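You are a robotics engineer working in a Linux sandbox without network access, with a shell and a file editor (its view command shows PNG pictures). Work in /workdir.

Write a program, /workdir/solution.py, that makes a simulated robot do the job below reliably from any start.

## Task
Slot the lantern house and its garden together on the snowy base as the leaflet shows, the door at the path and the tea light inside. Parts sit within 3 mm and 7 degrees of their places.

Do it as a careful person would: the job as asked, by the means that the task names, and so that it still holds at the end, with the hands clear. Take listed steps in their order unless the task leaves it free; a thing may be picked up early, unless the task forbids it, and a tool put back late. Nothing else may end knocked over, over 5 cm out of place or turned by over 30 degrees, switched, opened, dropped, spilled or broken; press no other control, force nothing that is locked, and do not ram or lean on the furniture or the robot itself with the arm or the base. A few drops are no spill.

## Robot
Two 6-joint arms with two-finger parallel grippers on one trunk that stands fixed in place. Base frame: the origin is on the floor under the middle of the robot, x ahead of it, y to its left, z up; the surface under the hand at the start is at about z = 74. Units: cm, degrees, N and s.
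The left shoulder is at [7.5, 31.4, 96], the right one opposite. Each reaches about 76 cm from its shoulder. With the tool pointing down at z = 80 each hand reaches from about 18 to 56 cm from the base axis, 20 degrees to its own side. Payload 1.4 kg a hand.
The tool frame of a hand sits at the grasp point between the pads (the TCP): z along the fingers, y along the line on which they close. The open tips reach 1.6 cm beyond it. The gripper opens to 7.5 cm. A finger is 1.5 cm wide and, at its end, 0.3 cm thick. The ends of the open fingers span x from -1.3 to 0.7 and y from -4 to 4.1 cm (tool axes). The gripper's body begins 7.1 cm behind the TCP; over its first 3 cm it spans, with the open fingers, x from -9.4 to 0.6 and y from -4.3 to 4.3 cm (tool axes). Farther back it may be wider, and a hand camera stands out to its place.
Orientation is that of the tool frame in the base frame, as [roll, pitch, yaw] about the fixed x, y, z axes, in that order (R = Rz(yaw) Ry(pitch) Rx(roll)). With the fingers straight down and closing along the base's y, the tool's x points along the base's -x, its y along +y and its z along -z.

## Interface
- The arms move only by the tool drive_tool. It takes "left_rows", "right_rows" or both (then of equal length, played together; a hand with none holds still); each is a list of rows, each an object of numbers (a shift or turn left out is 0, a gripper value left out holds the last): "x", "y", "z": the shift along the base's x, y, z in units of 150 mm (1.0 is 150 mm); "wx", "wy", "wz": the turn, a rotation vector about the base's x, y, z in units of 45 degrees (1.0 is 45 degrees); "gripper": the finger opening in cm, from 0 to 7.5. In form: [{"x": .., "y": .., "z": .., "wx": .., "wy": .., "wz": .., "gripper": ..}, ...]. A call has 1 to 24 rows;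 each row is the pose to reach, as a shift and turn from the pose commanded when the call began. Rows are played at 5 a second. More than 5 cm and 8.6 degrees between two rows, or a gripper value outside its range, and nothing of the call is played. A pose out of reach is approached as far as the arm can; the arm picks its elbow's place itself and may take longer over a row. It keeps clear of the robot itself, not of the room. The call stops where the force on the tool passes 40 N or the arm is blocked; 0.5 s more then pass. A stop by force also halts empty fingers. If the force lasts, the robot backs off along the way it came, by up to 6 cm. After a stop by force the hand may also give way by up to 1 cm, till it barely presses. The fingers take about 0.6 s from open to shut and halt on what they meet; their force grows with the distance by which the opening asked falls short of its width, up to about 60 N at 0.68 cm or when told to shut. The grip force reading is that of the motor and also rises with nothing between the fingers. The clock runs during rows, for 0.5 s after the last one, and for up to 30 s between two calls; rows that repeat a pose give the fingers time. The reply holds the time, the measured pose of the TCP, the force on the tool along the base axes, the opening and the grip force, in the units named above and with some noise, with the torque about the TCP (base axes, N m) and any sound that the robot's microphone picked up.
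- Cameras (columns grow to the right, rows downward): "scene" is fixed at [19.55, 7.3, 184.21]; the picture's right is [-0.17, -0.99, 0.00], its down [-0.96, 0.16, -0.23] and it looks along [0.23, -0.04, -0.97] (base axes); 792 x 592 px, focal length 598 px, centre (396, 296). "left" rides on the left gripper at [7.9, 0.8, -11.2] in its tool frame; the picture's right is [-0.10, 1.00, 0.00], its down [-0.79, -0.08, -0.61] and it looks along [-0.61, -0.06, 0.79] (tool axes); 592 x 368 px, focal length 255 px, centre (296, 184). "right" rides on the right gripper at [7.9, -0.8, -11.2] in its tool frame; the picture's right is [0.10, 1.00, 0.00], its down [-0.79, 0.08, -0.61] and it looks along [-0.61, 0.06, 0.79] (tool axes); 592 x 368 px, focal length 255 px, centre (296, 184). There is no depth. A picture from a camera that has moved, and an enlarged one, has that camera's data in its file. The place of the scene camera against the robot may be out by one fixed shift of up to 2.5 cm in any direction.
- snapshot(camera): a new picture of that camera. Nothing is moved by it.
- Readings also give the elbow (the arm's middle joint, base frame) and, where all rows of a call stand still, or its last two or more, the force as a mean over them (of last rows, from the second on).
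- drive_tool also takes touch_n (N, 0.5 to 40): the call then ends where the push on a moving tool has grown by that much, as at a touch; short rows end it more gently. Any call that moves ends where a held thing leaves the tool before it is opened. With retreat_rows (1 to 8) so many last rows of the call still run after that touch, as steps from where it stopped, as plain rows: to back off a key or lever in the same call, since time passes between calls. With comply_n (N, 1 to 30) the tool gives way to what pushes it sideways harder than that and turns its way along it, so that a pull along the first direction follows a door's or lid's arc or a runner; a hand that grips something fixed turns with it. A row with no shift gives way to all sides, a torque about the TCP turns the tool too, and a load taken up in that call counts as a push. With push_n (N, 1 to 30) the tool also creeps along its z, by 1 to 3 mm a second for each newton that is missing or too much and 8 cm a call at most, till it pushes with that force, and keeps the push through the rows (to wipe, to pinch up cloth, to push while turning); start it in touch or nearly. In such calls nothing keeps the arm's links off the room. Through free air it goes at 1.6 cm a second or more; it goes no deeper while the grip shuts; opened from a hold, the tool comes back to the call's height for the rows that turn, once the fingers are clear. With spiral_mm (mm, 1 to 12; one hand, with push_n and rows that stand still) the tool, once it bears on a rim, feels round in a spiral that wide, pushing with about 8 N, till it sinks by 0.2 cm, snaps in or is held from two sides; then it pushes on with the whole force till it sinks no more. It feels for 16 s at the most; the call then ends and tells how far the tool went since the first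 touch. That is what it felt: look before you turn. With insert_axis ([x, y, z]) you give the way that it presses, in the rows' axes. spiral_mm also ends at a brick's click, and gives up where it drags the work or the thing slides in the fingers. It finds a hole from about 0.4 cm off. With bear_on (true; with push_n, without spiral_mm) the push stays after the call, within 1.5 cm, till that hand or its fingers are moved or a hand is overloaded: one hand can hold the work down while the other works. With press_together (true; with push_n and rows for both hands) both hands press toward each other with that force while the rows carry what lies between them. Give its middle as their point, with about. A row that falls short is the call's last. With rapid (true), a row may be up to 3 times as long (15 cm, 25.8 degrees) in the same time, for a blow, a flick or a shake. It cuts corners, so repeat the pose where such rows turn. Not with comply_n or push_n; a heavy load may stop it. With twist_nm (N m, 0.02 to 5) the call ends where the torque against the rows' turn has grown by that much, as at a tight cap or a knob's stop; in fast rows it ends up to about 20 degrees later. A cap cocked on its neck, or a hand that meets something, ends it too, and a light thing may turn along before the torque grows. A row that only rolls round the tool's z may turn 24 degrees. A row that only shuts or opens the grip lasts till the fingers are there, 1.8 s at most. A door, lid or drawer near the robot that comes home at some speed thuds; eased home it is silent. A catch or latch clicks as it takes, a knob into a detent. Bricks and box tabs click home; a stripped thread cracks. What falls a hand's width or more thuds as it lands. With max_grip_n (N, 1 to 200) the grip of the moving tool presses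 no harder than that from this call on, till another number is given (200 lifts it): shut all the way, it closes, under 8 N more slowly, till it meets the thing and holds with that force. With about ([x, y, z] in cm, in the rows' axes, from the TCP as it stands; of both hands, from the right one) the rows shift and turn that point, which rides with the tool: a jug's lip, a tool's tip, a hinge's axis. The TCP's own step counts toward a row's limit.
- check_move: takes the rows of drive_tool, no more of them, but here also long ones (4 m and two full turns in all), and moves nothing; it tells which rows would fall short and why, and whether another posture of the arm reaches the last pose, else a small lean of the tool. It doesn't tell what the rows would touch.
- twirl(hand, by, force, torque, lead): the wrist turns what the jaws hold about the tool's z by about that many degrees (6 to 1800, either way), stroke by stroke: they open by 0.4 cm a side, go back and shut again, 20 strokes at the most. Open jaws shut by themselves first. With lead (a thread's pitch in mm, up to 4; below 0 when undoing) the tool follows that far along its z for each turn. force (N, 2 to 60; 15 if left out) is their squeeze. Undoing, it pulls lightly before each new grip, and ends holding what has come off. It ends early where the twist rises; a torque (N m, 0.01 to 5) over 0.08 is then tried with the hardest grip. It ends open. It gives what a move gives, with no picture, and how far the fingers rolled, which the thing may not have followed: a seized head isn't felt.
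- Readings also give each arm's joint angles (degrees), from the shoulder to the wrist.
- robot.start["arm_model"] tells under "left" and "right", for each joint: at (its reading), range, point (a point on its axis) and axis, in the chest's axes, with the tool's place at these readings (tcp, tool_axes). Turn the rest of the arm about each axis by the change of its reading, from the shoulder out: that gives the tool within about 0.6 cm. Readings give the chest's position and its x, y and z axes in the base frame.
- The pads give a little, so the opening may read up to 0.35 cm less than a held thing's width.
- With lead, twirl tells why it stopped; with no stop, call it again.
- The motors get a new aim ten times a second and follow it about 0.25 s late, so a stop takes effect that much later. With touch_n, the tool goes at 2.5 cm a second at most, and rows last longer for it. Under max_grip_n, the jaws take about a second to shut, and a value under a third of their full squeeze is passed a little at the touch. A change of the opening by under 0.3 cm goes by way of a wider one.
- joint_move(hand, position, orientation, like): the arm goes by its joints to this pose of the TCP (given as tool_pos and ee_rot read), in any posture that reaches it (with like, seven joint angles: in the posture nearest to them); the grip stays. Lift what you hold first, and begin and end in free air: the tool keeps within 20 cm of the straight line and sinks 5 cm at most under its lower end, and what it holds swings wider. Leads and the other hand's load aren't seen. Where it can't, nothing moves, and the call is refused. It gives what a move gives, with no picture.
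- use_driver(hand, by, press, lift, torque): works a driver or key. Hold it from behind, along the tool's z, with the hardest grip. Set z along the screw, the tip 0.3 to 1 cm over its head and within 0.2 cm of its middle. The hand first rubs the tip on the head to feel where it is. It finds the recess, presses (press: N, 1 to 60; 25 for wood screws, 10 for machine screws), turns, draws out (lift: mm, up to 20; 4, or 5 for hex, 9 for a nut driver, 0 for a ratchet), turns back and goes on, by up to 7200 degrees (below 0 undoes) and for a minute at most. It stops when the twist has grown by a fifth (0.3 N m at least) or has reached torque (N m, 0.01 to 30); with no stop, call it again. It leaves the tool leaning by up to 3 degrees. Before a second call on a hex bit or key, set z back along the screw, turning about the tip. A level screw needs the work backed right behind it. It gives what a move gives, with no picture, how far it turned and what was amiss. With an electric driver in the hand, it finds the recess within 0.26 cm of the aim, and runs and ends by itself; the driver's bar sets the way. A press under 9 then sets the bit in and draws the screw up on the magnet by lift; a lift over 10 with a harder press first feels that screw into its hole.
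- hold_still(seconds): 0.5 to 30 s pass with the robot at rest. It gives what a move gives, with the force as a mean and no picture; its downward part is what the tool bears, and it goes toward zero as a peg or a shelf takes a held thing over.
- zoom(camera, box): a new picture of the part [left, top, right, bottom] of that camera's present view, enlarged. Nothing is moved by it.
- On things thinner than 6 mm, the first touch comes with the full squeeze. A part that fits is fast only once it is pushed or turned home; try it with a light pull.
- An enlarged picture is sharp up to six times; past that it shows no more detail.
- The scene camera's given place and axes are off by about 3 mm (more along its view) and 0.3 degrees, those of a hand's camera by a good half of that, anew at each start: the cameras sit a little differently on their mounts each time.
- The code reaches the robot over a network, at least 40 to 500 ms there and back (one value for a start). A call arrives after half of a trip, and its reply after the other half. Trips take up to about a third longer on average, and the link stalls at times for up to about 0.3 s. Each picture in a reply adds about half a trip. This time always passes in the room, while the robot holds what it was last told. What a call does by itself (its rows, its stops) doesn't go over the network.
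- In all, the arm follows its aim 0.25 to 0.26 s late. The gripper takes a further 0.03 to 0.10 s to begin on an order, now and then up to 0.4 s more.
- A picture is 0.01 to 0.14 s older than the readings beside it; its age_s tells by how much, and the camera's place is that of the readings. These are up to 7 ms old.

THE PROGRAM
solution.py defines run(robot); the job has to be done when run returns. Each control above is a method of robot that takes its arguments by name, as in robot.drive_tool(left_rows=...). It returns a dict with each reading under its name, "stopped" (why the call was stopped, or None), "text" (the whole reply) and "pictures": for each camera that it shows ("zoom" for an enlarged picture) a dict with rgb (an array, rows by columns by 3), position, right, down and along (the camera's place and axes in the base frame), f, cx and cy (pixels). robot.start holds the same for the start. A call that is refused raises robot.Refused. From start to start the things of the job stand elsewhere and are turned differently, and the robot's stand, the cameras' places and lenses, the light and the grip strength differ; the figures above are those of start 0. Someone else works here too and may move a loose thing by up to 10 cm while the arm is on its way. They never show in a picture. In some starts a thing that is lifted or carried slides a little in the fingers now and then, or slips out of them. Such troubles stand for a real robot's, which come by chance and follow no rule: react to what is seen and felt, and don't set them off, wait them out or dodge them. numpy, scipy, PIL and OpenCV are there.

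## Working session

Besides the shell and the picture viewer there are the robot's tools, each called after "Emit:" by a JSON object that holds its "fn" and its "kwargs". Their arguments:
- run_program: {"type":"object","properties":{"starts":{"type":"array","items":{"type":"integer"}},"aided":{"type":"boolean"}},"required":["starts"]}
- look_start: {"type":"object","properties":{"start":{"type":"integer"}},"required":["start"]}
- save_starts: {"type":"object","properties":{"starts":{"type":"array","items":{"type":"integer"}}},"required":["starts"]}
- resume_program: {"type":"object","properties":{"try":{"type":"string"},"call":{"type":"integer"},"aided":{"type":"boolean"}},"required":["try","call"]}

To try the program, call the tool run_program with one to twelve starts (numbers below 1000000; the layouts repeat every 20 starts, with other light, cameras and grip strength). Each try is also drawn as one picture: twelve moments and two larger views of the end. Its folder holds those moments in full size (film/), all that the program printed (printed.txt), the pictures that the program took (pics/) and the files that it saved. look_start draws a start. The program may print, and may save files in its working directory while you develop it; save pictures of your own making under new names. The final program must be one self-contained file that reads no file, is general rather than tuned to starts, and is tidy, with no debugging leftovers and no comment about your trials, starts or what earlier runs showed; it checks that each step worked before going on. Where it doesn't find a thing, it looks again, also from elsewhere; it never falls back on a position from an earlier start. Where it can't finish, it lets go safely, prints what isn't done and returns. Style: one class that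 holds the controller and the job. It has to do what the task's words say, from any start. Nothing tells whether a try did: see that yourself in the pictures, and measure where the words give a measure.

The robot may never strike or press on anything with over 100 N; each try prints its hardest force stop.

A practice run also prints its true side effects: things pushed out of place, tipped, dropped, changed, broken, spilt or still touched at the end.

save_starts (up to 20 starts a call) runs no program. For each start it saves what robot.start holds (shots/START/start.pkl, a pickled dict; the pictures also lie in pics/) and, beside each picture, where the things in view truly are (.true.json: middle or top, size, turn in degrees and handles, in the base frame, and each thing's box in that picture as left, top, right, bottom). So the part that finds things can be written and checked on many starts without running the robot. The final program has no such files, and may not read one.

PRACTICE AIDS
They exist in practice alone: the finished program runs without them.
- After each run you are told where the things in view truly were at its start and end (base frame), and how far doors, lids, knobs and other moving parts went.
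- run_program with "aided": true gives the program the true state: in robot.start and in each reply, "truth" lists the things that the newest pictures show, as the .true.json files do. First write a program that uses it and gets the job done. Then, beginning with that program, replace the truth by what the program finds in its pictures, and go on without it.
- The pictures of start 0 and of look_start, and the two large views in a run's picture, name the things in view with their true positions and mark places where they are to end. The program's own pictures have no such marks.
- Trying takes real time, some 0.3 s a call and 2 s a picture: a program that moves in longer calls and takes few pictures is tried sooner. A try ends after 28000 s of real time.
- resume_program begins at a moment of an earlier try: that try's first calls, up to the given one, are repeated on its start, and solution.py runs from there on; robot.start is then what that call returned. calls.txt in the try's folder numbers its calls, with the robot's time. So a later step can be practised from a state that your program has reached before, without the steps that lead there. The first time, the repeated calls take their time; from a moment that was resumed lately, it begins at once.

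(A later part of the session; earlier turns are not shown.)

```bash
cd /workdir && cat src/c_vision.py
```

```text
# --------------------------------------------------------------------------------------- vision

OPPONENT = np.array([[0.2, 0.2, 0.2], [1, -1, 0], [-0.35, -0.35, 0.7]], np.float32).T


def thing(name, model=None, pose=None, parent=None):
    """A frame in the world, with or without a shape. Its pose counts from its parent."""
    pose = np.eye(4) if pose is None else pose
    return Record(name=name, shape=model, pose=pose, parent=parent, share=0.0, amount=0.0, flat=False, known=True)


def world(item):
    return item.pose if item.parent is None else world(item.parent) @ item.pose


def rides_on(item, carrier):
    return item is carrier or (item.parent is not None and rides_on(item.parent, carrier))


def present(item):
    return item.known and (item.parent is None or present(item.parent))


def among(item, things):
    return any(item is other for other in things)


def camera_pose(picture):
    pose = shift(*picture['position'])
    axes = np.array([picture['right'], picture['down'], picture['along']], float).T
    pose[:3, :3] = Rotation.from_matrix(axes).as_matrix()
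    return pose


def make_view(picture, camera):
    rgb = np.asarray(picture['rgb'], np.float32)
    return Record(camera=camera, f=picture['f'], centre=np.array([picture['cx'], picture['cy']], float), rgb=rgb,
                  size=np.array(rgb.shape[1::-1]), image=cv2.GaussianBlur(rgb @ OPPONENT, (0, 0), 0.7),
                  slopes={}, enlarged=None, screens=[])


def frozen(view, screens):
    """The view as it stays when the camera has moved on, with the screens that stood in it."""
    camera, *screens = [thing(item.name, item.shape, world(item)) for item in [view.camera] + screens]
    return Record(**{**vars(view), 'camera': camera, 'screens': screens})


def to_pixels(view, points):
    """Points in the camera's axes as pixels."""
    return view.centre + view.f * points[..., :2] / np.maximum(points[..., 2:], 0.5)


def project(view, points):
    return to_pixels(view, apply(inv(world(view.camera)), points))


def rays(view, pixels):
    """Directions in the camera's axes, of depth 1."""
    return np.concatenate([(pixels - view.centre) / view.f, np.ones(pixels.shape[:-1] + (1,))], -1)


def on_level(view, pixels, z):
    """Where the pixels' rays meet a horizontal plane."""
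    pose = world(view.camera)
    directions = rays(view, np.asarray(pixels, float)) @ pose[:3, :3].T
    return pose[:3, 3] + directions * (z - pose[2, 3]) / np.minimum(directions[..., 2:], -1e-3)


def cast(view, things, pixels):
    """Depth, thing and shaded colour that the model shows at these pixels."""
    (x, y, _), camera = rays(view, pixels).T.astype(np.float32, order='C'), inv(world(view.camera))
    depth, owner = np.full(len(pixels), np.inf, np.float32), np.full(len(pixels), -1)
    colour = np.tile(np.array(OAK, float), (len(pixels), 1))

    def within(low, high, some):
        return (x[some] > low[0]) & (x[some] < high[0]) & (y[some] > low[1]) & (y[some] < high[1]) & (depth[some] > low[2])

    for index, item in enumerate(things + view.screens):
        model, pose = item.shape, camera @ world(item)
        seen = apply(pose, model.points).T.astype(np.float32)
        seen[:2] /= np.maximum(seen[2], 0.1)
        low, high = seen.min(1), seen.max(1)
        low[:2, low[2] < 0.5], high[:2, low[2] < 0.5], low[2, high[2] < 0.5] = -np.inf, np.inf, np.inf
        near = np.flatnonzero(within(low.min(1), high.max(1), slice(None)))
        if not len(near):
            continue
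        piece, ray = np.nonzero(within(low[..., None], high[..., None], near))
        (a, b, c, d), ray = (model.planes @ inv(pose)).T.astype(np.float32).take(piece, 2), near[ray]
        slope = a * x[ray] + b * y[ray] + c
        reach = -d / np.where(slope == 0, 1e-9, slope)
        entry = np.where(slope < 0, reach, -np.inf)
        enter, leave = entry.max(0), np.where(slope < 0, np.inf, reach).min(0)
        hit = np.flatnonzero((enter > 0.5) & (enter < np.minimum(leave, depth[ray])))
        hit = hit[np.argsort(-enter[hit])]
        piece, face, ray = piece[hit], entry[:, hit].argmax(0), ray[hit]
        shade = 0.7 + 0.3 * model.planes[..., :3] @ world(item)[2, :3]
        depth[ray], owner[ray], colour[ray] = enter[hit], index, (model.colours * shade[..., None])[piece, face]
    return depth, owner, colour


def edge_on(view, item):
    way = (inv(world(item)) @ world(view.camera))[:3, 3] - item.shape.centre
    return item.flat and abs(way[1]) < 0.2 * norm(way)


def edge_samples(view, things, wanted, spacing=7.0):
    """Points on the wanted things' visible edges, with the change of colour to expect across them.
    Between faces of one colour the light decides which is the brighter, so the change may go either way."""
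    camera, found = inv(world(view.camera)), []
    for index, item in enumerate(things):
        if not among(item, wanted):
            continue
        pose = camera @ world(item)
        ends = item.shape.edges
        pieces = np.ceil(norm(ends[:, 1] - ends[:, 0], axis=1) / 3).astype(int)
        edge = np.repeat(np.arange(len(ends)), pieces)
        rank = np.arange(len(edge)) - np.repeat(np.cumsum(pieces) - pieces, pieces)
        span = (ends[edge, 1] - ends[edge, 0]) / pieces[edge, None]
        start = ends[edge, 0] + span * rank[:, None]
        a, b = apply(pose, start), apply(pose, start + span)
        line = to_pixels(view, b) - to_pixels(view, a)
        length = norm(line, axis=1)
        count = np.where((np.minimum(a[:, 2], b[:, 2]) > 3) & (length > 2.5), np.ceil(length / spacing), 0).astype(int)
        edge = np.repeat(np.arange(len(start)), count)
        along = (np.arange(len(edge)) - np.repeat(np.cumsum(count) - count, count) + 0.5) / count[edge]
        points = start[edge] + span[edge] * along[:, None]
        seen = apply(pose, points)
        pixels = to_pixels(view, seen)
        keep = ((pixels > 3) & (pixels < view.size - 3)).all(1)
        if view.enlarged is not None:
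            keep &= ((pixels < view.enlarged[:2]) | (pixels > view.enlarged[2:])).any(1)
        normal = line[edge, ::-1] * (1, -1) / length[edge, None]
        weight = np.minimum(length[edge] / count[edge] / spacing, 1)
        found.append(np.c_[np.full(len(edge), index), points, pixels, normal, seen[:, 2], weight][keep])
    rows = np.vstack(found) if found else np.zeros((0, 10))
    cell = np.c_[rows[:, 0], np.floor(rows[:, 4:6] / 1.5), np.round(abs(rows[:, 6]) * 4), np.floor(rows[:, 8] * 2)]
    rows = rows[np.unique(cell, axis=0, return_index=True)[1]]
    rows = rows[cast(view, things, rows[:, 4:6])[0] > rows[:, 8] - 0.06]
    beside = rows[:, 4:6] + np.array([-1.3, -0.4, 0.4, 1.3])[:, None, None] * rows[:, 6:8]
    depth, owner, colour = (a.reshape((4, len(rows)) + a.shape[1:]) for a in cast(view, things, beside.reshape(-1, 2)))
    contrast = (colour[2] + colour[3] - colour[0] - colour[1]) / 2 @ OPPONENT
    masked = ((owner != rows[:, 0]) & (depth < rows[:, 8] - 0.5)).any(0)
    either = (colour_angle(colour, colour[0]) < 0.01).all(0)
    outline = np.ptp(np.minimum(depth[1:3], 200), axis=0) > 0.4
    keep = ((norm(contrast, axis=1) > 9) | either & outline) & (owner == rows[:, 0]).any(0) & ~masked
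    contrast[either] = np.maximum(abs(contrast[either]), (25, 0, 0))
    rows = rows[keep]
    trusted = np.array([not edge_on(view, item) for item in things])[rows[:, 0].astype(int)]
    return Record(owner=rows[:, 0].astype(int), points=rows[:, 1:4], pixels=rows[:, 4:6], normal=rows[:, 6:8],
                  depth=rows[:, 8], weight=rows[:, 9], contrast=contrast[keep], either=either[keep], trusted=trusted)


def sample_image(image, pixels):
    flat = (pixels.reshape(-1, pixels.shape[-2], 2) - 0.5).astype(np.float32)
    values = cv2.remap(image, flat[..., 0], flat[..., 1], cv2.INTER_LINEAR, borderMode=cv2.BORDER_REPLICATE)
    return values.reshape(pixels.shape[:-1] + (-1,))


def likeness(change, contrast, either):
    """How strong a change of colour is in the expected way, and from 0 to 1 how well it agrees."""
    size = norm(contrast, axis=-1)
    along = (change * contrast).sum(-1) / size
    along = np.maximum(along, -along * either)
    return along, along / (along + 0.25 * size + 3) * (along / (norm(change, axis=-1) + 1e-3)) ** 2


def edge_peaks(view, samples, reach):
    """The likeliest edges across each sample: their offsets in pixels and their merits."""
    steps = np.arange(-reach - 2, reach + 3.0)
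    line = samples.pixels[:, None] + steps[:, None] * samples.normal[:, None]
    tangent = samples.normal[:, None, ::-1] * (1, -1)
    profile = sum(sample_image(view.image, line + k * tangent) for k in (-1.5, 0, 1.5)) / 3
    change = (profile[:, 2:] - profile[:, :-2]) * 1.5
    strength, merit = likeness(change, samples.contrast[:, None], samples.either[:, None])
    before, here, after = strength[:, :-2], strength[:, 1:-1], strength[:, 2:]
    merit = merit[:, 1:-1] * ((here >= before) & (here > after))
    offset = steps[2:-2] + np.clip(0.5 * (before - after) / np.minimum(before - 2 * here + after, -1e-6), -0.5, 0.5)
    best = np.argsort(-merit, axis=1)[:, :4]
    return np.take_along_axis(offset, best, 1), np.take_along_axis(merit, best, 1)


def placed(things, samples):
    poses = np.array([world(item) for item in things])[samples.owner]
    return np.einsum('nij,nj->ni', poses[:, :3, :3], samples.points) + poses[:, :3, 3]


def carried(view, things, samples, item):
    """For each sample: 1 if it moves with the frame, -1 if the camera does, 0 if both or neither."""
    riders = np.array([rides_on(other, item) for other in things], float)
    return riders[samples.owner] - rides_on(view.camera, item)


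def freedom(item, spread, pivot=None):
    """How far a frame may be off, in the pivot's axes: standard deviations of its shift and turn, or a covariance."""
    pivot = np.eye(4) if pivot is None else inv(world(item)) @ pivot
    root = np.linalg.cholesky(spread) if np.ndim(spread) == 2 else np.diag(np.maximum(spread, 1e-3))
    return Record(item=item, pivot=tidy(pivot), root=root, expected=item.pose @ pivot)


def nudge(free, step):
    free.item.pose = tidy(free.item.pose @ free.pivot @ from_vector(step) @ inv(free.pivot))


def poses_of(freedoms):
    return [(free.item, free.item.pose) for free in freedoms]


def restore(poses):
    for item, pose in poses:
        item.pose = pose


def linearised(view, things, samples, freedoms):
    """How far each sample has moved across its edge, and the derivative by the frames' poses."""
    points, camera = placed(things, samples), world(view.camera)
    seen = apply(inv(camera), points)
    moved = ((to_pixels(view, seen) - samples.pixels) * samples.normal).sum(1)
    pull = np.c_[samples.normal, -(samples.normal * seen[:, :2]).sum(1) / seen[:, 2]] * (view.f / seen[:, 2:])
    columns = []
    for free in freedoms:
        pose = world(free.item) @ free.pivot
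        way = pull @ camera[:3, :3].T @ pose[:3, :3]
        lever = np.radians(np.cross(apply(inv(pose), points), way))
        columns.append(np.c_[way, lever] * carried(view, things, samples, free.item)[:, None])
    return moved, np.hstack(columns)


def refine(views, things, wanted, freedoms, reaches=(10, 4)):
    """Fits the free frames to the edges. Notes on each wanted thing the amount of its edges in view and the
    share that agree. Returns the covariance of the frames."""
    root = block_diag(*[free.root for free in freedoms])
    stiffness = np.linalg.inv(root @ root.T)
    for reach in reaches:
        sets = [(view, edge_samples(view, things, wanted)) for view in views]
        sets = [(view, samples, *edge_peaks(view, samples, reach)) for view, samples in sets if len(samples.owner)]
        for width in np.r_[np.geomspace(reach * 0.6, 1.0, 7), 1.0]:
            normal = stiffness
            gradient = -stiffness @ np.concatenate([to_vector(inv(free.expected) @ free.item.pose @ free.pivot)
                                                    for free in freedoms])
            agree, total = np.zeros(len(things)), np.zeros(len(things))
            for view, samples, offsets, merits in sets:
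                moved, jacobian = linearised(view, things, samples, freedoms)
                noise = np.hypot(0.7, 0.012 * view.f / samples.depth)
                loose = norm(jacobian @ root, axis=1)
                scale = np.hypot(noise, np.minimum(width, 2 * loose))[:, None]
                miss = offsets - moved[:, None]
                votes = merits ** 2 / (1 + (miss / scale) ** 2 / 2) ** 2
                best = votes.argmax(1)[:, None]
                miss, vote, merit = (np.take_along_axis(a, best, 1)[:, 0] for a in (miss, votes, merits))
                weight = vote * samples.weight * samples.trusted / noise ** 2
                normal = normal + jacobian.T @ (jacobian * weight[:, None])
                gradient += jacobian.T @ (weight * miss)
                good = (merit > 0.25) & (abs(miss) < 1 + noise)
                agree += np.bincount(samples.owner, samples.weight * good, len(things))
                total += np.bincount(samples.owner, samples.weight, len(things))
            for free, change in zip(freedoms, np.linalg.solve(normal, gradient).reshape(-1, 6)):
                nudge(free, change)
    for item, good, amount in zip(things, agree, total):
        if among(item, wanted):
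            item.share, item.amount = good / max(amount, 1e-6), amount
    return np.linalg.inv(normal)


def slopes(view, blur):
    if blur not in view.slopes:
        smooth = cv2.GaussianBlur(view.image, (0, 0), blur)
        view.slopes[blur] = [np.ascontiguousarray(g * 2.5 * blur, np.float32) for g in np.gradient(smooth, axis=(1, 0))]
    return view.slopes[blur]


def search(view, things, wanted, free, count=500):
    """Moves one frame, within its freedom, to where the edges agree best. Returns their mean likeness."""
    samples = edge_samples(view, things, wanted)
    sign = carried(view, things, samples, free.item)
    chosen = RANDOM.permutation(np.flatnonzero(sign * samples.trusted))
    chosen = chosen[np.argsort(-samples.weight[chosen] * RANDOM.uniform(0.2, 1, len(chosen)))[:240]]
    if len(chosen) < 6:
        return 0.0
    pose = world(free.item) @ free.pivot
    points, to_camera = apply(inv(pose), placed(things, samples)[chosen]), inv(world(view.camera)) @ pose
    normal, contrast = samples.normal[chosen].astype(np.float32), samples.contrast[chosen].astype(np.float32)
    jacobian = linearised(view, things, samples, [free])[1][chosen] @ free.root
    stretch, axes = np.linalg.eigh(jacobian.T @ jacobian / len(chosen))
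    stretch = np.sqrt(np.maximum(stretch, 1e-9))
    width, best = stretch.max(), np.zeros((1, 6))
    while True:
        steps = RANDOM.normal(size=(count, 6)) * np.minimum(1, width / stretch) @ axes.T
        steps[:len(best)] = 0
        tries = best[np.arange(count) % len(best)] + steps
        moves = from_vector(tries @ free.root.T)
        pixels = to_pixels(view, apply(to_camera @ (moves if sign[chosen[0]] > 0 else inv(moves)), points))
        across, down = slopes(view, 2.0 ** int(np.clip(np.log2(width / 2), 0, 3)))
        change = sample_image(across, pixels) * normal[:, :1] + sample_image(down, pixels) * normal[:, 1:]
        inside = ((pixels > 0) & (pixels < view.size)).all(-1)
        merit = np.where(inside, likeness(change, contrast, samples.either[chosen])[1], 0.12).mean(1)
        merit -= 0.002 * (tries ** 2).sum(1)
        best = tries[np.argsort(-merit)[:12]]
        if width < 2.5:
            nudge(free, free.root @ best[0])
            return merit.max()
        width /= 1.8


def colour_angle(a, b):
    cos = (a * np.asarray(b, float)).sum(-1) / (norm(a, axis=-1) * norm(b, axis=-1) + 1e-6)
    return np.arccos(np.clip(cos, -1, 1))


def balance(view):
    """The factors that give the board its usual colour."""
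    rgb = view.rgb[::2, ::2].reshape(-1, 3)
    board = colour_angle(rgb, TEAL) < 0.12
    return TEAL / np.median(rgb[board], 0) if board.sum() > 200 else 1


def balanced_colours(view):
    """Every other pixel with its colour."""
    rgb = cv2.resize(view.rgb, None, fx=0.5, fy=0.5, interpolation=cv2.INTER_AREA)
    pixels = np.indices(rgb.shape[:2])[::-1].reshape(2, -1).T * 2 + 1.0
    return pixels, rgb.reshape(-1, 3) * balance(view)


def spot_map(points, weights, cell=0.5, half=110):
    """Sums the weights on a level grid; returns it with the coordinate of each row and column."""
    edges = np.arange(-half, half + cell, cell)
    grid = np.histogram2d(points[:, 0], points[:, 1], (edges, edges), weights=weights)[0]
    return grid.astype(np.float32), edges[:-1] + cell / 2


def fit_board(view, free):
    """Moves the frame that carries the camera till the board's colour lies on the board and the table's beside it."""
    pixels, rgb = balanced_colours(view)
    size = view.size[::-1] // 2
    teal, oak = (ndimage.binary_opening(((colour_angle(rgb, colour) < limit) & (rgb.sum(1) > 120)).reshape(size),
                                        iterations=2) for colour, limit in ((TEAL, 0.12), (OAK, 0.07)))
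    if teal.sum() < 1500:
        return
    hull = cv2.convexHull(np.argwhere(teal)[:, ::-1].astype(np.int32))
    inside = cv2.fillConvexPoly(np.zeros(size, np.uint8), hull, 1) > 0
    outline = inside & ~ndimage.binary_erosion(inside)
    on_edge = ndimage.binary_dilation(teal) & ndimage.binary_dilation(oak & ~inside, iterations=4)
    pixels, on_edge, start = pixels[outline.ravel()], on_edge[outline], free.item.pose

    def misses(step):
        free.item.pose = start
        nudge(free, free.root @ step)
        outside = (abs(on_level(view, pixels, 0)[:, :2]) - BOARD_HALF).max(1)
        return np.r_[np.where(on_edge, outside, np.maximum(outside, 0)), 0.3 * step]

    rough = least_squares(misses, np.zeros(6), loss='soft_l1').x
    misses(least_squares(misses, rough, loss='cauchy', f_scale=0.4).x)


def colour_gap(a, b):
    """How unlike two colours are; shade counts for little."""
    return np.hypot(colour_angle(a, b), 0.1 * np.log((norm(a, axis=-1) + 1) / norm(b, axis=-1)))


def sightings(view, things, item, blind):
    """Patches of the item's colours that the known things don't account for: their middles and their areas."""
    pixels, rgb = balanced_colours(view)
    own = np.min([colour_gap(rgb, colour) for colour in item.colours], 0)
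    pixels, rgb, own = pixels[own < 0.12], rgb[own < 0.12], own[own < 0.12]
    _, owner, expected = cast(view, things, pixels)
    hidden = np.isin(owner, [i for i, other in enumerate(things) if among(other, blind)])
    level, width = min(item.shape.size) / 2, max(item.shape.size) / 1.5
    points = on_level(view, pixels, level)[(own + 0.02 < colour_gap(rgb, expected)) & ~hidden]
    grid, axis = spot_map(points, (2 * norm(points - world(view.camera)[:3, 3], axis=1) / view.f) ** 2)
    patch = (cv2.GaussianBlur(grid, (0, 0), width) - cv2.GaussianBlur(grid, (0, 0), 2 * width)) * 2 * np.pi * width ** 2
    peaks = np.argwhere((patch == ndimage.maximum_filter(patch, 7)) & (patch > 0.03 * width ** 2))
    return np.c_[axis[peaks], np.full(len(peaks), level)], patch[tuple(peaks.T)]


def middle(item):
    return apply(world(item), [item.shape.centre])[0]


def corners_of(item):
    return apply(world(item), item.shape.corners)


def resting(model, pose):
    """The shape turned as in the pose, with its middle over the origin and its lowest point on it."""
    return shift(*-apply(pose, [model.centre])[0, :2], -apply(pose, model.corners)[:, 2].min()) @ pose


def lying(item, spot, yaw, rest):
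    """The item's pose when it rests on the ground with its middle over the spot."""
    return planar(*spot[:2], ground(np.asarray(spot)), yaw) @ resting(item.shape, rest)


def settled(item):
    """The pose into which the item falls when it is let go on level ground."""
    turned = min((world(item) @ inv(rest) for rest in item.rests), key=tilt_of)
    return lying(item, middle(item), yaw_of(turned), inv(turned) @ world(item))


def upright_freedom(item, slide, rise, rock, spin):
    return freedom(item, [slide, slide, rise, rock, rock, spin], shift(*middle(item)))


def evidence(item):
    return item.amount * (2 * item.share - 1)


def colour_clue(view, things, model, spot):
    """The view round a spot, at five pixels a cm: how deep the known things lie, and how strongly each pixel speaks
    for each of the model's colours rather than for them, sharp and blurred."""
    half, distance = int(3 * max(model.size)) + 20, apply(inv(world(view.camera)), [spot])[0, 2]
    scale, middle_pixel = 5 * max(distance, 5) / view.f, project(view, [spot])[0]
    clue = Record(camera=view.camera, screens=view.screens, f=view.f * scale, centre=(view.centre - middle_pixel) * scale + half)
    grid = np.indices((2 * half, 2 * half))[::-1].transpose(1, 2, 0) + 0.5
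    pixels = (grid - half) / scale + middle_pixel
    rgb = sample_image(view.rgb, pixels) * balance(view)
    depth, _, expected = (a.reshape(grid.shape[:2] + a.shape[1:]) for a in cast(clue, things, grid.reshape(-1, 2)))
    shown = ((pixels > 0) & (pixels < view.size) & (abs(grid - half) < half - 1)).all(-1)
    known = ndimage.maximum_filter(np.exp(-(colour_gap(rgb, expected) / 0.09) ** 2), 3)
    own = np.exp(-(colour_gap(rgb, model.dots.palette[:, None, None]) / 0.09) ** 2)
    odds = np.log((own + 0.05) / (known + 0.15)).clip(-1.5, 1.5).astype(np.float32)
    clue.depth, clue.odds = np.where(shown, depth, 0), [ndimage.gaussian_filter(odds, (0, blur, blur)) for blur in (0, 2)]
    return clue


def colour_merit(clues, model, poses, rough=False):
    """For each pose, the odds summed over what is seen of the model, and that area."""
    some, total, area = slice(None, None, 1 + rough), 0, 0
    points, normals, tones = model.dots.points[some], model.dots.normals[some], model.dots.tones[some]
    for clue in clues:
        relative = inv(world(clue.camera)) @ poses
        x, y, z = relative[:, :3].transpose(1, 0, 2).astype(np.float32) @ np.c_[points, np.ones(len(points))].T.astype(np.float32)
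        z = np.maximum(z, 1)
        column, row = ((at + clue.f * a / z).clip(0, len(clue.depth) - 1).astype(np.int16) for at, a in zip(clue.centre, (x, y)))
        facing = np.maximum(inv(relative)[:, :3, 3] @ normals.T - (points * normals).sum(1), 0)
        weight = facing / z ** 3 * (z < clue.depth[row, column] + 0.4) * (clue.f / 5) ** 2 * model.dots.area * some.step
        total, area = total + (weight * clue.odds[rough][tones, row, column]).sum(1), area + weight.sum(1)
    return total, area


def likely_poses(clues, item, spot):
    """A few poses near the spot, in any turn, in which the item covers what has its colours."""
    model, floor, count = item.shape, ground(spot), 16000
    eye, centre = world(clues[-1].camera)[:3, 3], shift(*model.centre)
    rocks = from_vector(RANDOM.normal(size=(count, 6)) * RANDOM.choice([3, 12, 40, 200], (count, 1)) * [0, 0, 0, 1, 1, 0])
    turns = turn('z', RANDOM.uniform(0, 360, count)) @ rocks @ RANDOM.choice(item.rests, count) @ inv(centre)
    heights = floor + RANDOM.choice([0, 0, 0.8, BASE_HEIGHT], count) - apply(turns, model.corners)[..., 2].min(1)
    places = eye + np.outer((heights - eye[2]) / (spot[2] - eye[2]), spot - eye)
    poses = shift(*(places + RANDOM.normal(size=(count, 3)) * [1, 1, 0] * max(model.size) / 6).T) @ turns

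    def merit(tries, rough):
        above = apply(tries, model.corners)[..., 2].min(1) - floor
        return colour_merit(clues, model, tries, rough)[0] - max(model.size) * np.maximum(0.05 * above, -2 * above)

    merits = merit(poses, True)
    for keep, spread in ((300, 0.8), (200, 0.6), (100, 0.45), (60, 0.3), (40, 0.2), (30, 0.12)):
        steps = RANDOM.normal(size=(6000, 6)) * spread * np.repeat([1, 100 / max(model.size)], 3)
        steps[::6000 // keep] = 0
        tries = poses[np.argsort(-merits)[:keep], None] @ (centre @ from_vector(steps) @ inv(centre)).reshape(keep, -1, 4, 4)
        merits = merit(tries.reshape(-1, 4, 4), spread > 0.4).reshape(keep, -1)
        poses, merits = tries[np.arange(keep), merits.argmax(1)], merits.max(1)
    best = []
    for pose in poses[np.argsort(-merits)]:
        twins = apply(pose @ turn('z', np.array([0, 180 * item.flat])), model.skin)
        if all(norm(twins - apply(other, model.skin), axis=2).mean(1).min() > 0.7 for other in best):
            best.append(pose)
    return best[:8]


def recognise(views, things, item, poses, rise, rock):
    """Tries the item near each of the poses, and leaves it in the one that fits best."""
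    slide, trials, fits = 0.25 + 0.1 * max(item.shape.size), [], []
    for item.pose in poses:
        trials.append((search(views[-1], things, [item], upright_freedom(item, slide, rise, rock, 10), 200), item.pose))
    for _, item.pose in sorted(trials, key=lambda trial: -trial[0])[:5]:
        search(views[-1], things, [item], upright_freedom(item, slide / 3, rise, rock, 4), 300)
        refine(views, things, [item], [upright_freedom(item, 0.5, rise, rock, 5)], (6, 4))
        fits.append((evidence(item), item.pose, item.share, item.amount))
    _, item.pose, item.share, item.amount = max(fits, key=lambda fit: fit[0])


def compare_twin(view, things, item):
    """Weighs the item's pose against the turned one that looks nearly the same, and keeps the likelier."""
    fits, start = [], item.pose
    for yaw in (0, item.twin):
        item.pose = start @ turn('z', yaw)
        search(view, things, [item], upright_freedom(item, 0.3, 0.15, 2, 3), 300)
        refine([view], things, [item], [upright_freedom(item, 0.4, 0.2, 2, 3)], (6, 4))
        fits.append((evidence(item), item.pose, item.share, item.amount))
    lead = item.lead + fits[0][0] - fits[1][0]
    item.lead, (_, item.pose, item.share, item.amount) = abs(lead), fits[int(lead < 0)]


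def zoom_box(view, points):
    """The part of the picture, in its own proportions, that holds the points."""
    pixels = project(view, points).clip(0, view.size)
    size = view.size * np.clip(((pixels.max(0) - pixels.min(0) + 16) / view.size).max(), 1 / 5.5, 0.6)
    corner = np.clip((pixels.max(0) + pixels.min(0) - size) / 2, 0, view.size - size)
    return [int(value) for value in (*corner, *(corner + size))]
```

```bash
cd /workdir && cat src/d_job.py && sed -n 1,330p src/e_control.py
```

```text
# -------------------------------------------------------------------------------------- the job

GRASP = np.dtype([('pose', float, (4, 4)), ('width', float), ('opening', float), ('cost', float), ('low', bool)])
TILTS = (-10, 0, 10, 20, 30, 40, 47)
ALONG, ACROSS, ALL_ROUND = (0, 180), (90, -90), range(0, 360, 15)
UPRIGHT, FLAT = np.eye(4), turn('x', 90)
FOUND, FITS, MISFITS, SURE_LEAD = 0.65, 0.55, 0.3, 12


def grasps(spots, headings, tilts, width, slack, frame=UPRIGHT, low=False):
    """Tool poses in a part's axes, for spots of the fingertips in the frame, each with a cost.
    In a low grasp the fingertips go on down to what lies under them."""
    return [(frame @ hand_pose(x, y, z, heading, tilt) @ shift(z=-FINGERTIP), width, min(width + slack, 7.5), cost, low)
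            for x, y, z, cost in spots for heading in headings for tilt in tilts]


def low_grasps(frame, headings, tilts, width, slack, cost=0.0):
    """With the fingertips' lowest corners just over the frame's origin."""
    return [grasp for heading in headings for tilt in tilts
            for spot in [(0.38 * np.sign(tilt), 0, 0.16 + 0.6 * abs(np.sin(np.radians(tilt))), cost)]
            for grasp in grasps([spot], [0], [tilt], width, slack, frame @ turn('z', heading), True)]


def plate_grasps(z, *offsets):
    return grasps([(0, 0, z, 0)] + [(side * x, 0, z, 0.5 * x) for x in offsets for side in (1, -1)], ALONG, TILTS, PLY, 1.4)


def pointed_grasps():
    """The fingers must pass beside the other half, or else hold the tip alone."""
    beside = [grasps([(side * (0.98 + 1.6 * np.tan(np.radians(tilt))), 0, 5.0, 0)], [heading], [tilt], PLY, 1.4)
              for side, heading in zip((1, -1), ALONG) for tilt in (0, 10)]
    tip = [grasps([(0, 0, 7.0 + 0.25 * np.sin(np.radians(tilt)), 1)], ALONG, [tilt], PLY, 1.4) for tilt in TILTS[1:]]
    return sum(beside + tip, [])


def rim_grasps(frame, half_x, half_z, angles=(90, 180, 270)):
    """By the faces of a plate whose middle lies at the frame, from its sides and its foot."""
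    return [grasp for angle in angles for depth in [(half_x if angle % 180 else half_z) - 1.8]
            for grasp in grasps([(0, 0, depth, 1)], ALONG, (0, 25), PLY, 1.4, frame @ turn('y', angle))]


def edge_grasps(*spans, slack=1.2):
    """By the edges of a plate that lies. A span is its middle (x, z), its angle from upright, its width and a cost."""
    return [grasp for x, z, angle, width, cost in spans for side in ((1, -1) if x else (1,))
            for frame in [inv(FLAT) @ planar(side * x, -z, -PLY / 2, side * angle)]
            for grasp in low_grasps(frame, ALONG, (-20, 0, 20, 38), width, slack, cost)]


def light_grasps(tilts):
    """The fingertips stay above the ring."""
    return [grasp for tilt in tilts for sin in [np.sin(np.radians(tilt))]
            for grasp in grasps([(0, 0, 0.7 + 0.45 * abs(sin), 0)], [0], [tilt], 3.6, 2.2, shift(0.4 * sin))]


def chimney_grasps(tilts, sink=0.0):
    return [grasp for headings, width, cost in ((ALONG, 2.6, 0), (ACROSS, 2.2, 0.5)) for heading in headings for tilt in tilts
            for x in [sink * np.sign(tilt)]
            for grasp in grasps([(x, 0, 2.3, cost), (x, 0, 3.35, cost + 1)], [0], [tilt], width, 1.8, turn('z', heading))]


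def turned(rows, yaws):
    return [(turn('z', yaw) @ pose, *rest) for yaw in yaws for pose, *rest in rows]


def part(name, model, colours, usual, rescues, rests, tumbles=(), rock=3.0, turns=range(0, 360, 30), twin=None):
    """A thing to be fitted, with its usual grasps and more for when it has fallen. It lies in one of the rests,
    turned any way and rocked by about so many degrees; after a fall it may lean, or lie in one of the tumbles.
    Turned by its twin angle it looks nearly the same; its lead tells how sure its turn is."""
    item = thing(name, model)
    item.grasps, item.all_grasps = np.rec.array(usual, GRASP), np.rec.array(usual + rescues, GRASP)
    item.all_grasps.cost[len(usual):] += 2
    item.tumbles = [turn(axis, angle) @ rests[0] for axis in 'xy' for angle in (25, -25)] + list(tumbles)
    item.colours, item.rests, item.rock, item.turns, item.twin, item.lead = colours, rests, rock, turns, twin, 0.0
    item.known = item.seen = item.flat = name in RACKS
    item.placings = 0
    item.rack = item.pose = planar(*RACKS[name][:2], 0, RACKS[name][2]) if item.flat else np.eye(4)
    return item


def in_rack(item):
    return item.flat and not item.parent and tilt_of(item.pose) < 20 and norm((item.pose - item.rack)[:3, 3]) < 2


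def unsure(item):
    return item.twin and not item.parent and item.lead < SURE_LEAD


def missing(item):
    return item.share < MISFITS and item.amount > 30


def lose(item):
    """Gives up what is known of the item's place, but for a hint where to look."""
    item.pose, item.parent, item.known, item.lead = world(item), None, False, 0.0


def make_plates():
    """A gable that lies is too wide for the jaws, so one fingertip goes into a slot of it."""
    wall = [RED], plate_grasps(4.6, 1.5), edge_grasps((0, 3.3, 0, 6.6, 0), (1.6, 3.3, 0, 6.6, 0.3), (4.3, 3.8, 0, 5.6, 1))
    kinds = {'door wall': (wall_shape(True), *wall), 'window wall': (wall_shape(False), *wall),
             'gable': (gable_shape(), [BEIGE], plate_grasps(7.0), edge_grasps((0.855, 1.5, 90, 6.62, 0), slack=0.42)),
             'tabbed half': (tabbed_tree_shape(), [GREEN], plate_grasps(5.7),
                             edge_grasps((0, 1.15, 90, 4.8, 0), (0, 3.4, 90, 3.8, 0.5), (0, 5.6, 90, 2.8, 1))),
             'pointed half': (pointed_tree_shape(), [GREEN], pointed_grasps(),
                              edge_grasps((0, 0.15, 90, 4.8, 0.5), (0, 2.4, 90, 3.8, 0), (0, 4.6, 90, 2.8, 1))),
             'snowman': (snowman_shape(), [WHITE, RED, BLACK, WOOD],
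                         plate_grasps(4.3) + grasps([(0, 0, 5.45, 3)], ACROSS, TILTS, 1.2, 1.4),
                         edge_grasps((0, 2.05, 90, 3.0, 0), (0, 3.2, 0, 6.4, 1), (0, 4.15, 90, 2.1, 1))),
             'fence': (fence_shape(), [TAN], plate_grasps(2.2, 1.2) + grasps([(0, 0, 2.2, 3)], ACROSS, TILTS, 6.68, 1.4),
                       edge_grasps((0, 2.2, 90, 6.68, 0), (1.8, 1.95, 0, 3.9, 0.5)))}
    steep = [turn('x', 30), turn('x', 30) @ turn('y', 90), turn('x', 30) @ turn('y', -90)]
    return [part(name, model, colours, usual, edges + rim_grasps(shift(*model.centre), *model.size[::2] / 2), [FLAT], steep, 6)
            for name in RACKS for key, (model, colours, usual, edges) in kinds.items() if name.endswith(key)]


def make_parts():
    crest = [(-0.3, 0, 5.4, 0), (-1.7, 0, 5.4, 0.5), (-3.2, 0, 5.4, 1.5), (3.7, 0, 5.4, 3)]
    crest = (grasps(crest, ALONG, TILTS, PLY, 1.8) + grasps([(-1.6, 0, 5.6, 3)], ACROSS, TILTS, 5.1, 1.6)
             + grasps([(3.73, 0, 5.6, 4)], ACROSS, TILTS, 1.34, 1.4))
    slopes = turned(rim_grasps(shift(0, 3.65, 1.15) @ turn('x', 45), 4.7, 1.45), ALONG)
    slants = chimney_grasps((-105, -90, -75, -60, -50, -44, 52, 62, 75, 90, 105, 120), 0.5)
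    return make_plates() + [
        part('base', base_shape(), [WHITE], low_grasps(shift(y=RING_Y), ALL_ROUND, TILTS[1:], 4.3, 2.0), [], [UPRIGHT], rock=0),
        part('roof', roof_shape(), [BROWN], crest, slopes, [UPRIGHT],
             [turn('y', 90), turn('y', -90), turn('x', 125), turn('x', -125)], 4, twin=180),
        part('chimney', chimney_shape(), [RED], chimney_grasps(TILTS) + slants,
             chimney_grasps((-140, 140, 180)) + chimney_grasps((-40, 40, 47, 52), -0.5),
             [UPRIGHT, turn('x', 88.5), turn('y', 88.5)], [turn('x', 180)], twin=90),
        part('tea light', light_shape(), [WHITE], turned(light_grasps((-35, -20, *TILTS, 60, 72)), ALL_ROUND),
             turned(light_grasps((-120, -60, 100, 135, 170)), ALL_ROUND), [UPRIGHT],
             [turn('z', yaw) @ turn('x', angle) for yaw in ALL_ROUND[::2] for angle in (90, 133)], 10, [0])]


def step(name, seat, turns, entry, supports=(), on='base', press=0.3, tolerance=0.42):
    """A part's seat, the turns that leave it the same, and the height over it at which the joint begins.
    The hand aims that much past the seat to press it home; it is in place if seen within the tolerance."""
    seats = (seat[..., None, :, :] @ turn('z', np.array(turns))).reshape(-1, 4, 4)
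    return Record(name=name, seats=seats, entry=entry, supports=supports, on=on, press=press, tolerance=tolerance)


def slot(name):
    return shift(*SLOTS[name][:2], -1)


WALLS, GABLES = ('door wall', 'window wall'), ('first gable', 'second gable')
ROOF_SEAT = shift(0, RING_Y, 9.2 - ROOF_INSIDE)
STEPS = [step('tea light', shift(y=RING_Y), ALL_ROUND, 0.5),
         step('door wall', slot('door wall'), ALONG, 1.0),
         step('window wall', slot('window wall'), ALONG, 1.0),
         step('first gable', shift(-3.6, RING_Y), ACROSS, 5.6, WALLS),
         step('second gable', shift(3.6, RING_Y), ACROSS, 5.6, WALLS),
         step('roof', ROOF_SEAT, [0], 1.5, GABLES, press=-0.1, tolerance=0.16),
         step('chimney', shift(CHIMNEY_X, 0, ROOF_RIDGE - 1.03), ALONG, 1.85, on='roof', press=0.1),
         step('first tabbed half', slot('left'), ALONG, 1.0),
         step('second tabbed half', slot('right'), ALONG, 1.0),
         step('first pointed half', raised(slot('left'), 1), ACROSS, 6.8, ['first tabbed half']),
         step('second pointed half', raised(slot('right'), 1), ACROSS, 6.8, ['second tabbed half']),
         step('snowman', slot('snowman'), [0], 1.0),
         step('fence', slot('fence'), ALONG, 1.0)]
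STEP_OF = {each.name: each for each in STEPS}

# ------------------------------------------------------------------------------- the controller

# What is unknown of each arm: its joints' zeros, their passing play, and the pose of its shoulder.
JOINT_ZEROS, JOINT_PLAY = [1.5, 1.0, 1.5, 3.5, 2.0, 2.0], [0.12, 0.12, 0.18, 0.25, 0.25, 0.15]
SHOULDER_POSE, STAND_POSE, JITTER = [1.2, 0.4, 0.6, 0.4, 0.9, 0.1], [20, 20, 10], np.repeat([0.03, 0.08], 3)
# Hand poses in the robot's frame, for the left side: x, y, z, heading, tilt.
PARK, AGAINST_WALL = (23, 47, 100, 0, 5), (30, 47, 102, 0, 30)
OUTLOOKS = [(26, 22, 100, -25, 0), (42, 20, 100, -10, 10), (30, 20, 99, -70, 0), (36, 12, 98, 45, 10)]
WATCH_POSTS = np.array([(x, y, 98) for x in (22, 30, 38, 46) for y in (2, 14, 26, 38, 50)])
LEAFLET_PLACE = shift(22.5, 0, TABLE_Z)
MEETING_PLACE = (26, -8, 89), (40, 8, 97)
GRIP_FORCE, FULL_FORCE, TOUCH, LET_GO, WIDE = 35, 200, 7, 1.1, 2.2
NO_WAY, PATIENCE = 1e3, 18
FUMBLES = [(0, 0), (0, 0), (0, 0.12), (0, -0.12), (0.12, 0), (-0.12, 0)]


def cheapest(costs, count):
    """The indices of up to so many of the least costs that are possible at all."""
    return np.argsort(costs)[:min((costs < NO_WAY).sum(), count)]


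def cheaper(way, other):
    return other if other.cost < way.cost else way


def lowest(bodies):
    """The height of the lowest point of the bodies, each a shape with a series of poses."""
    return np.min([apply(poses, model.corners)[..., 2].min(1) for model, poses in bodies], 0)


class Builder:
    """Holds the robot, what is known of the things around it, and the job."""

    def __init__(self, robot):
        self.robot, self.reply = robot, robot.start
        self.errors = np.r_[-ARM_REACH, np.zeros(38)]
        self.doubt = np.diag(np.square(STAND_POSE + 2 * (JOINT_ZEROS + JOINT_PLAY + SHOULDER_POSE)))
        self.board, self.trunk = thing('board', board_shape()), thing('trunk', trunk_shape())
        self.leaflet = thing('leaflet', leaflet_shape(), LEAFLET_PLACE)
        self.parts = {item.name: item for item in make_parts()}
        self.base, self.base_placed = self.parts['base'], False
        self.arms = [self.make_arm(hand, 3 + 18 * i) for i, hand in enumerate(SIDE)]
        self.frames = {**self.parts, 'board': self.board}
        self.update_arms()

    def make_arm(self, hand, first):
        tool = thing(hand + ' hand', hand_shape())
        mount = inv(self.reading(hand)) @ camera_pose(self.reply['pictures'][hand])
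        return Record(hand=hand, first=first, tool=tool, mount=mount, camera=thing('camera', None, mount, tool),
                      fingers=[thing('finger', finger_shape(side), parent=tool) for side in (1, -1)],
                      command=self.reading(hand), read=self.reading(hand), skew=np.eye(4), gap=0.0, parked=False,
                      load=None, width=0.0, origin=None, close_ups=[])

    # ---- where the hands truly are

    def reading(self, hand):
        pose = shift(*self.reply[hand + '_tool_pos'])
        pose[:3, :3] = Rotation.from_euler('xyz', self.reply[hand + '_ee_rot'], degrees=True).as_matrix()
        return pose

    @staticmethod
    def arm_errors(arm, errors):
        """The true place of the arm's foot, and what is to be added to its joint readings."""
        own = errors[..., arm.first:arm.first + 18]
        shoulder = shift(SHOULDER_X, SIDE[arm.hand] * SHOULDER_Y, SHOULDER_Z)
        stand = planar(errors[..., 0], errors[..., 1], -BOARD_OVER_FLOOR, errors[..., 2])
        return stand @ shoulder @ from_vector(own[..., 12:]) @ inv(shoulder), own[..., :6] + own[..., 6:12]

    def true_pose(self, arm, joints, errors=None):
        foot, offsets = self.arm_errors(arm, self.errors if errors is None else errors)
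        return foot @ forward(arm.hand, joints + offsets)

    def joints_for(self, arm, poses):
        foot, offsets = self.arm_errors(arm, self.errors)
        return inverse(arm.hand, inv(foot) @ poses, JOINT_LOW[2] + 1 + offsets[2]) - offsets

    def within_limits(self, arm, poses):
        return self.joints_for(arm, poses).clip(JOINT_LOW + 1, JOINT_HIGH - 1)

    def aim(self, arm):
        return self.true_pose(arm, inverse(arm.hand, arm.command))

    def update_arms(self):
        self.trunk.pose = planar(*self.errors[:2], -BOARD_OVER_FLOOR, self.errors[2])
        for arm in self.arms:
            arm.gap = self.reply[arm.hand + '_finger_gap']
            arm.tool.pose = self.true_pose(arm, inverse(arm.hand, arm.read))
            for finger, side in zip(arm.fingers, (1, -1)):
                finger.pose = shift(y=side * arm.gap / 2)

    def sensitivity(self, arm):
        """The predicted pose of the hand and its derivative by the errors."""
        steps = np.vstack([np.zeros(39), np.eye(39) * 0.01])
        poses = self.true_pose(arm, inverse(arm.hand, arm.read), self.errors + steps)
        return poses[0], to_vector(inv(poses[0]) @ poses[1:]).T / 0.01

    def hand_doubt(self, arm):
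        slope = self.sensitivity(arm)[1]
        return slope @ self.doubt @ slope.T + np.diag(JITTER ** 2)

    def learn(self, arm, covariance):
        """Corrects the arm's errors by the pose in which the hand has just been seen (a Kalman step)."""
        before = self.errors
        for _ in range(4):
            (predicted, slope), expected = self.sensitivity(arm), self.hand_doubt(arm)
            miss = to_vector(inv(predicted) @ arm.tool.pose) + slope @ (self.errors - before)
            gain = self.doubt @ slope.T @ np.linalg.inv(expected)
            self.errors = before + gain @ miss
        self.doubt = self.doubt - gain @ (expected - covariance) @ gain.T

    def forget_play(self, arm, distance):
        play, keep = np.arange(arm.first + 6, arm.first + 12), np.ones(39)
        keep[play] = np.exp(-0.1 - distance / 12)
        self.errors, self.doubt = self.errors * keep, self.doubt * np.outer(keep, keep)
        self.doubt[play, play] += (1 - keep[play] ** 2) * np.square(JOINT_PLAY)

    # ---- moving

    def call(self, arm, rows, **options):
        self.reply = self.robot.drive_tool(**{arm.hand + '_rows': rows}, **options)
        for each in self.arms:
            each.read = self.reading(each.hand) @ each.skew
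        self.update_arms()
        return self.reply['stopped']

    def command_after(self, arm, goal, stopped):
        """The pose from which the next call's rows will count."""
        reached = self.reading(arm.hand)
        if "row's line" in stopped:
            line = between(arm.command, goal, np.linspace(0, 1, 400))
            return line[apart(line, reached)[0].argmin()]
        return reached if stopped or 'out of reach' in self.reply['text'] else goal

    def play(self, arm, joints, **options):
        """Drives through these joint angles, at least one row each. Returns why it stopped, if it did."""
        commands = rows_through(arm.hand, np.vstack([inverse(arm.hand, arm.command), joints]))
        self.forget_play(arm, apart(arm.command, commands[-1])[0])
        arm.parked, arm.close_ups = False, []
        for chunk in np.array_split(commands, (len(commands) + 23) // 24):
            steps = np.c_[(chunk - arm.command)[:, :3, 3] / 15, to_vector(chunk @ inv(arm.command))[:, 3:] / 45]
            stopped = self.call(arm, [dict(zip(('x', 'y', 'z', 'wx', 'wy', 'wz'), row)) for row in steps.tolist()], **options)
            arm.command = self.command_after(arm, chunk[-1], stopped or '')
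            if arm.load and (arm.gap < max(arm.width - 0.7, 0.08) or 'left the tool' in (stopped or '')):
                item, arm.load = arm.load, None
                lose(item)
                raise InterruptedError(f'the {item.name} slipped out of the fingers')
            if stopped:
                return stopped
        return None

    def move(self, arm, goal, step=1.0, **options):
        """Goes straight to a true pose, by that many cm a row."""
        start = self.aim(arm)
        return self.play(arm, self.within_limits(arm, between(start, goal, row_shares(start, goal, step, 3 * step))), **options)

    def swing(self, arm, joints):
        """Goes in the joints to these angles; it starts and ends gently, as the links would swing on."""
        start = inverse(arm.hand, arm.command)
        rows = np.arange(len(rows_through(arm.hand, [start, joints])) + 3)
        way = np.cumsum(np.minimum(np.minimum(rows + 1, rows[::-1] + 0.5), 3))
        stopped = self.play(arm, start + np.outer(way / way[-1], joints - start))
        if stopped and apart(arm.read, forward(arm.hand, joints))[0] > 2.5:
            raise InterruptedError(f'the {arm.hand} arm was stopped on its way')

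    def set_fingers(self, arm, opening, force=GRIP_FORCE):
        return self.call(arm, [{'gripper': float(min(opening, 7.5))}], max_grip_n=force)

    def other(self, arm):
        return self.arms[arm is self.arms[0]]

    def holder(self, item):
        return next((arm for arm in self.arms if arm.load is item), None)

    def found(self):
        return [item for item in self.parts.values() if present(item)]

    def landmarks(self):
        return self.found() + [self.board]

    def things(self):
        hands = [piece for arm in self.arms for piece in [arm.tool] + arm.fingers]
        return hands + self.landmarks() + [self.leaflet, self.trunk]

    def obstacles(self, arm):
        return [item for item in self.things() if not rides_on(item, arm.tool)]

    @staticmethod
    def room(bodies, others):
        """The least gap between the bodies and the others or the table."""
        gaps = [clearance(model, poses, other.shape, world(other)) for model, poses in bodies for other in others]
        return np.min(gaps + [lowest(bodies) - TABLE_Z], 0)

    @staticmethod
    def hand_bodies(arm, poses, gap):
        return [(arm.tool.shape, poses)] + [(finger.shape, poses @ shift(y=side * gap / 2))
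                                            for finger, side in zip(arm.fingers, (1, -1))]

    def moving_bodies(self, arm, poses):
        load = [(arm.load.shape, poses @ arm.load.pose)] if arm.load else []
        return self.hand_bodies(arm, poses, arm.gap) + load

    def travel(self, arm, goal, alone=True):
        """Takes the hand over everything in the way to a true pose, or as near to it as the arm reaches."""
        if alone:
            self.park(self.other(arm))
        ends = np.array([self.aim(arm), self.true_pose(arm, self.within_limits(arm, goal))])
        heights = lowest(self.moving_bodies(arm, ends))
        near = norm(ends[0, :2, 3] - ends[1, :2, 3]) < 7 and apart(*ends)[1] < 20
        best = (-np.inf, None)
        for ahead, level in product((0, 9), (0, 10.5, 14.5, 18, 22)[0 if near else 1:]):
            over = self.within_limits(arm, raised(ends, np.maximum(level - heights, 0)))
            bypass = self.within_limits(arm, shift(ahead) @ self.true_pose(arm, over.mean(0)))
            corners = np.array([inverse(arm.hand, arm.command), over[0], bypass if ahead else over[0], over[1],
                                self.within_limits(arm, goal)])
            poses = self.true_pose(arm, np.vstack([np.linspace(a, b, count) for a, b, count
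                                                   in zip(corners, corners[1:], (8, 20 if ahead else 1, 30, 8))]))
            gaps = self.room(self.moving_bodies(arm, poses), self.obstacles(arm))
            need = np.min([gap + 0.15 * apart(end, poses)[0] for gap, end in zip(gaps[[0, -1]], ends)], 0)
            best = max(best, ((gaps - np.minimum(need, 1.8)).min(), corners), key=lambda trial: trial[0])
            if best[0] > -0.3:
                break
        if best[0] < -1.5:
            raise InterruptedError(f'the {arm.hand} hand has no free way')
        for before, corner in zip(best[1], best[1][1:]):
            if abs(corner - before).max() > 0.3:
                self.swing(arm, corner)

    @staticmethod
    def own_side(arm, place):
        """Joint angles for a place of the left hand, or for its mirror image."""
        x, y, z, heading, tilt = place
        return inverse(arm.hand, hand_pose(x, SIDE[arm.hand] * y, z, SIDE[arm.hand] * heading, tilt))

    def park(self, arm):
        if not arm.parked:
            self.travel(arm, self.true_pose(arm, self.own_side(arm, PARK)), alone=False)
            arm.parked = True

    # ---- looking

    def close_up(self, arm, view, points):
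        box = zoom_box(view, points)
        return make_view(self.robot.zoom(camera=arm.hand, box=box)['pictures']['zoom'], arm.camera)

    def picture(self, arm):
        picture = self.robot.snapshot(camera=arm.hand)['pictures'][arm.hand]
        arm.read = camera_pose(picture) @ inv(arm.mount)
        arm.skew = inv(self.reading(arm.hand)) @ arm.read
        self.update_arms()
        return make_view(picture, arm.camera)

    def fit_camera(self, arm):
        """Finds how the camera sits on the hand, from the outline of the fingers."""
        self.set_fingers(arm, 7.5)
        wide = self.picture(arm)
        views = [wide, self.close_up(arm, wide, apply(arm.tool.pose, [(0, -5, 1.6), (0, 5, 1.6)]))]
        things, free = [arm.tool] + arm.fingers, freedom(arm.camera, [0.25] * 3 + [0.2] * 3)
        search(wide, things, arm.fingers, free, 1000)
        refine(views, things, arm.fingers, [free], (8, 4, 3))

    def loose_things(self):
        return [item for item in self.found() if not item.parent and not in_rack(item)]

    def freedom_of(self, item, factor=1):
        """The ways in which the fingers, a slot or the ground leave the item free."""
        holder = self.holder(item)
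        if holder:
            by_edges = item.flat and holder.width > PLY
            spread = [0.1, 0.1, 0.1, 1.5, 1.5, 1.5] if by_edges else [0.1, 0, 0.1, 0.15, 1.5, 0.15]
            return freedom(item, factor * np.array(spread), holder.tool.pose @ shift(z=1.2))
        if item is self.base:
            return upright_freedom(item, 0.2 * factor, 0, 0, 0.7 * factor)
        if item.flat and item.parent or in_rack(item):
            return freedom(item, factor * np.array([0.06, 0, 0.12 if item.parent else 0, 1.0, 0.8, 0.5]))
        return upright_freedom(item, 0.2 * factor, 0 if item.parent else 0.1 * factor, 1.5 * factor, 2.0 * factor)

    def agreement(self, arm):
        """The share of the edges that agreed in the last fit, and their amount."""
        agreed, amount = np.sum([(item.share * item.amount, item.amount)
                                 for item in self.landmarks() if item is not arm.load], 0)
        return max(agreed / amount, self.board.share - 0.08) if agreed > 25 else 0, amount

    def register(self, arm, view, loose):
        """Fits the hand and the loose things to a wide view. Returns the hand's freedom, or None if nothing fits.
        Where there is nothing to see, an arm that is well known goes by its readings."""
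        things, wanted, doubt = self.things(), self.landmarks(), self.hand_doubt(arm)
        hand, vagueness = freedom(arm.tool, doubt), np.sqrt(np.trace(doubt[3:, 3:]))
        freedoms = [hand] + [self.freedom_of(item) for item in loose]
        if vagueness > 3:
            fit_board(view, hand)
        start, fits = poses_of(freedoms), []
        for attempt in range(6 if vagueness > 3 else 4):
            if attempt or vagueness > 0.8:
                spread = np.linalg.inv(np.linalg.inv(doubt * 4 ** attempt) + np.diag(np.repeat([1.5, 2.5], 3) ** -2))
                search(view, things, wanted, freedom(arm.tool, spread), 3000)
            hand.covariance = refine([view], things, wanted, freedoms, (8, 4))[:6, :6]
            share, amount = self.agreement(arm)
            if share > 0.72 or amount < 40 and vagueness < 1.5 and not attempt:
                return hand
            fits.append((share - 0.04 * min(attempt, 2), poses_of(freedoms)))
            restore(start)
        share, poses = max(fits, key=lambda fit: fit[0])
        if share < (0.6 if vagueness > 1.5 else 0.5):
            self.update_arms()
            return None
        restore(poses)
        hand.covariance = refine([view], things, wanted, freedoms, (4,))[:6, :6]
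        return hand

    def look(self, arm, loose, points=None):
        """Takes a picture, and a close-up of the points, and fits the hand's pose and the loose things' to them.
        What the other hand holds is fitted to that hand's last close-up as well.
        Returns the wide view, or None if it shows too little that is known."""
        view, other = self.picture(arm), self.other(arm)
        hand = self.register(arm, view, [item for item in loose if points is None or not item.parent])
        if hand is None:
            return None
        if points is not None:
            things, wanted = self.things(), self.landmarks()
            arm.close_ups, view.enlarged = [self.close_up(arm, view, points)], np.array(zoom_box(view, points))
            views = [each for each in other.close_ups if among(other.load, loose) and not edge_on(each, other.load)]
            views += [view] + arm.close_ups
            hand.covariance = refine(views, things, wanted, [hand] + [self.freedom_of(item) for item in loose])[:6, :6]
            for item in loose:
                if item.share < 0.65 and item.amount > 20 and not edge_on(view, item):
                    self.look_harder(views, item)
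            view.enlarged = None
        self.learn(arm, hand.covariance)
        return view
```

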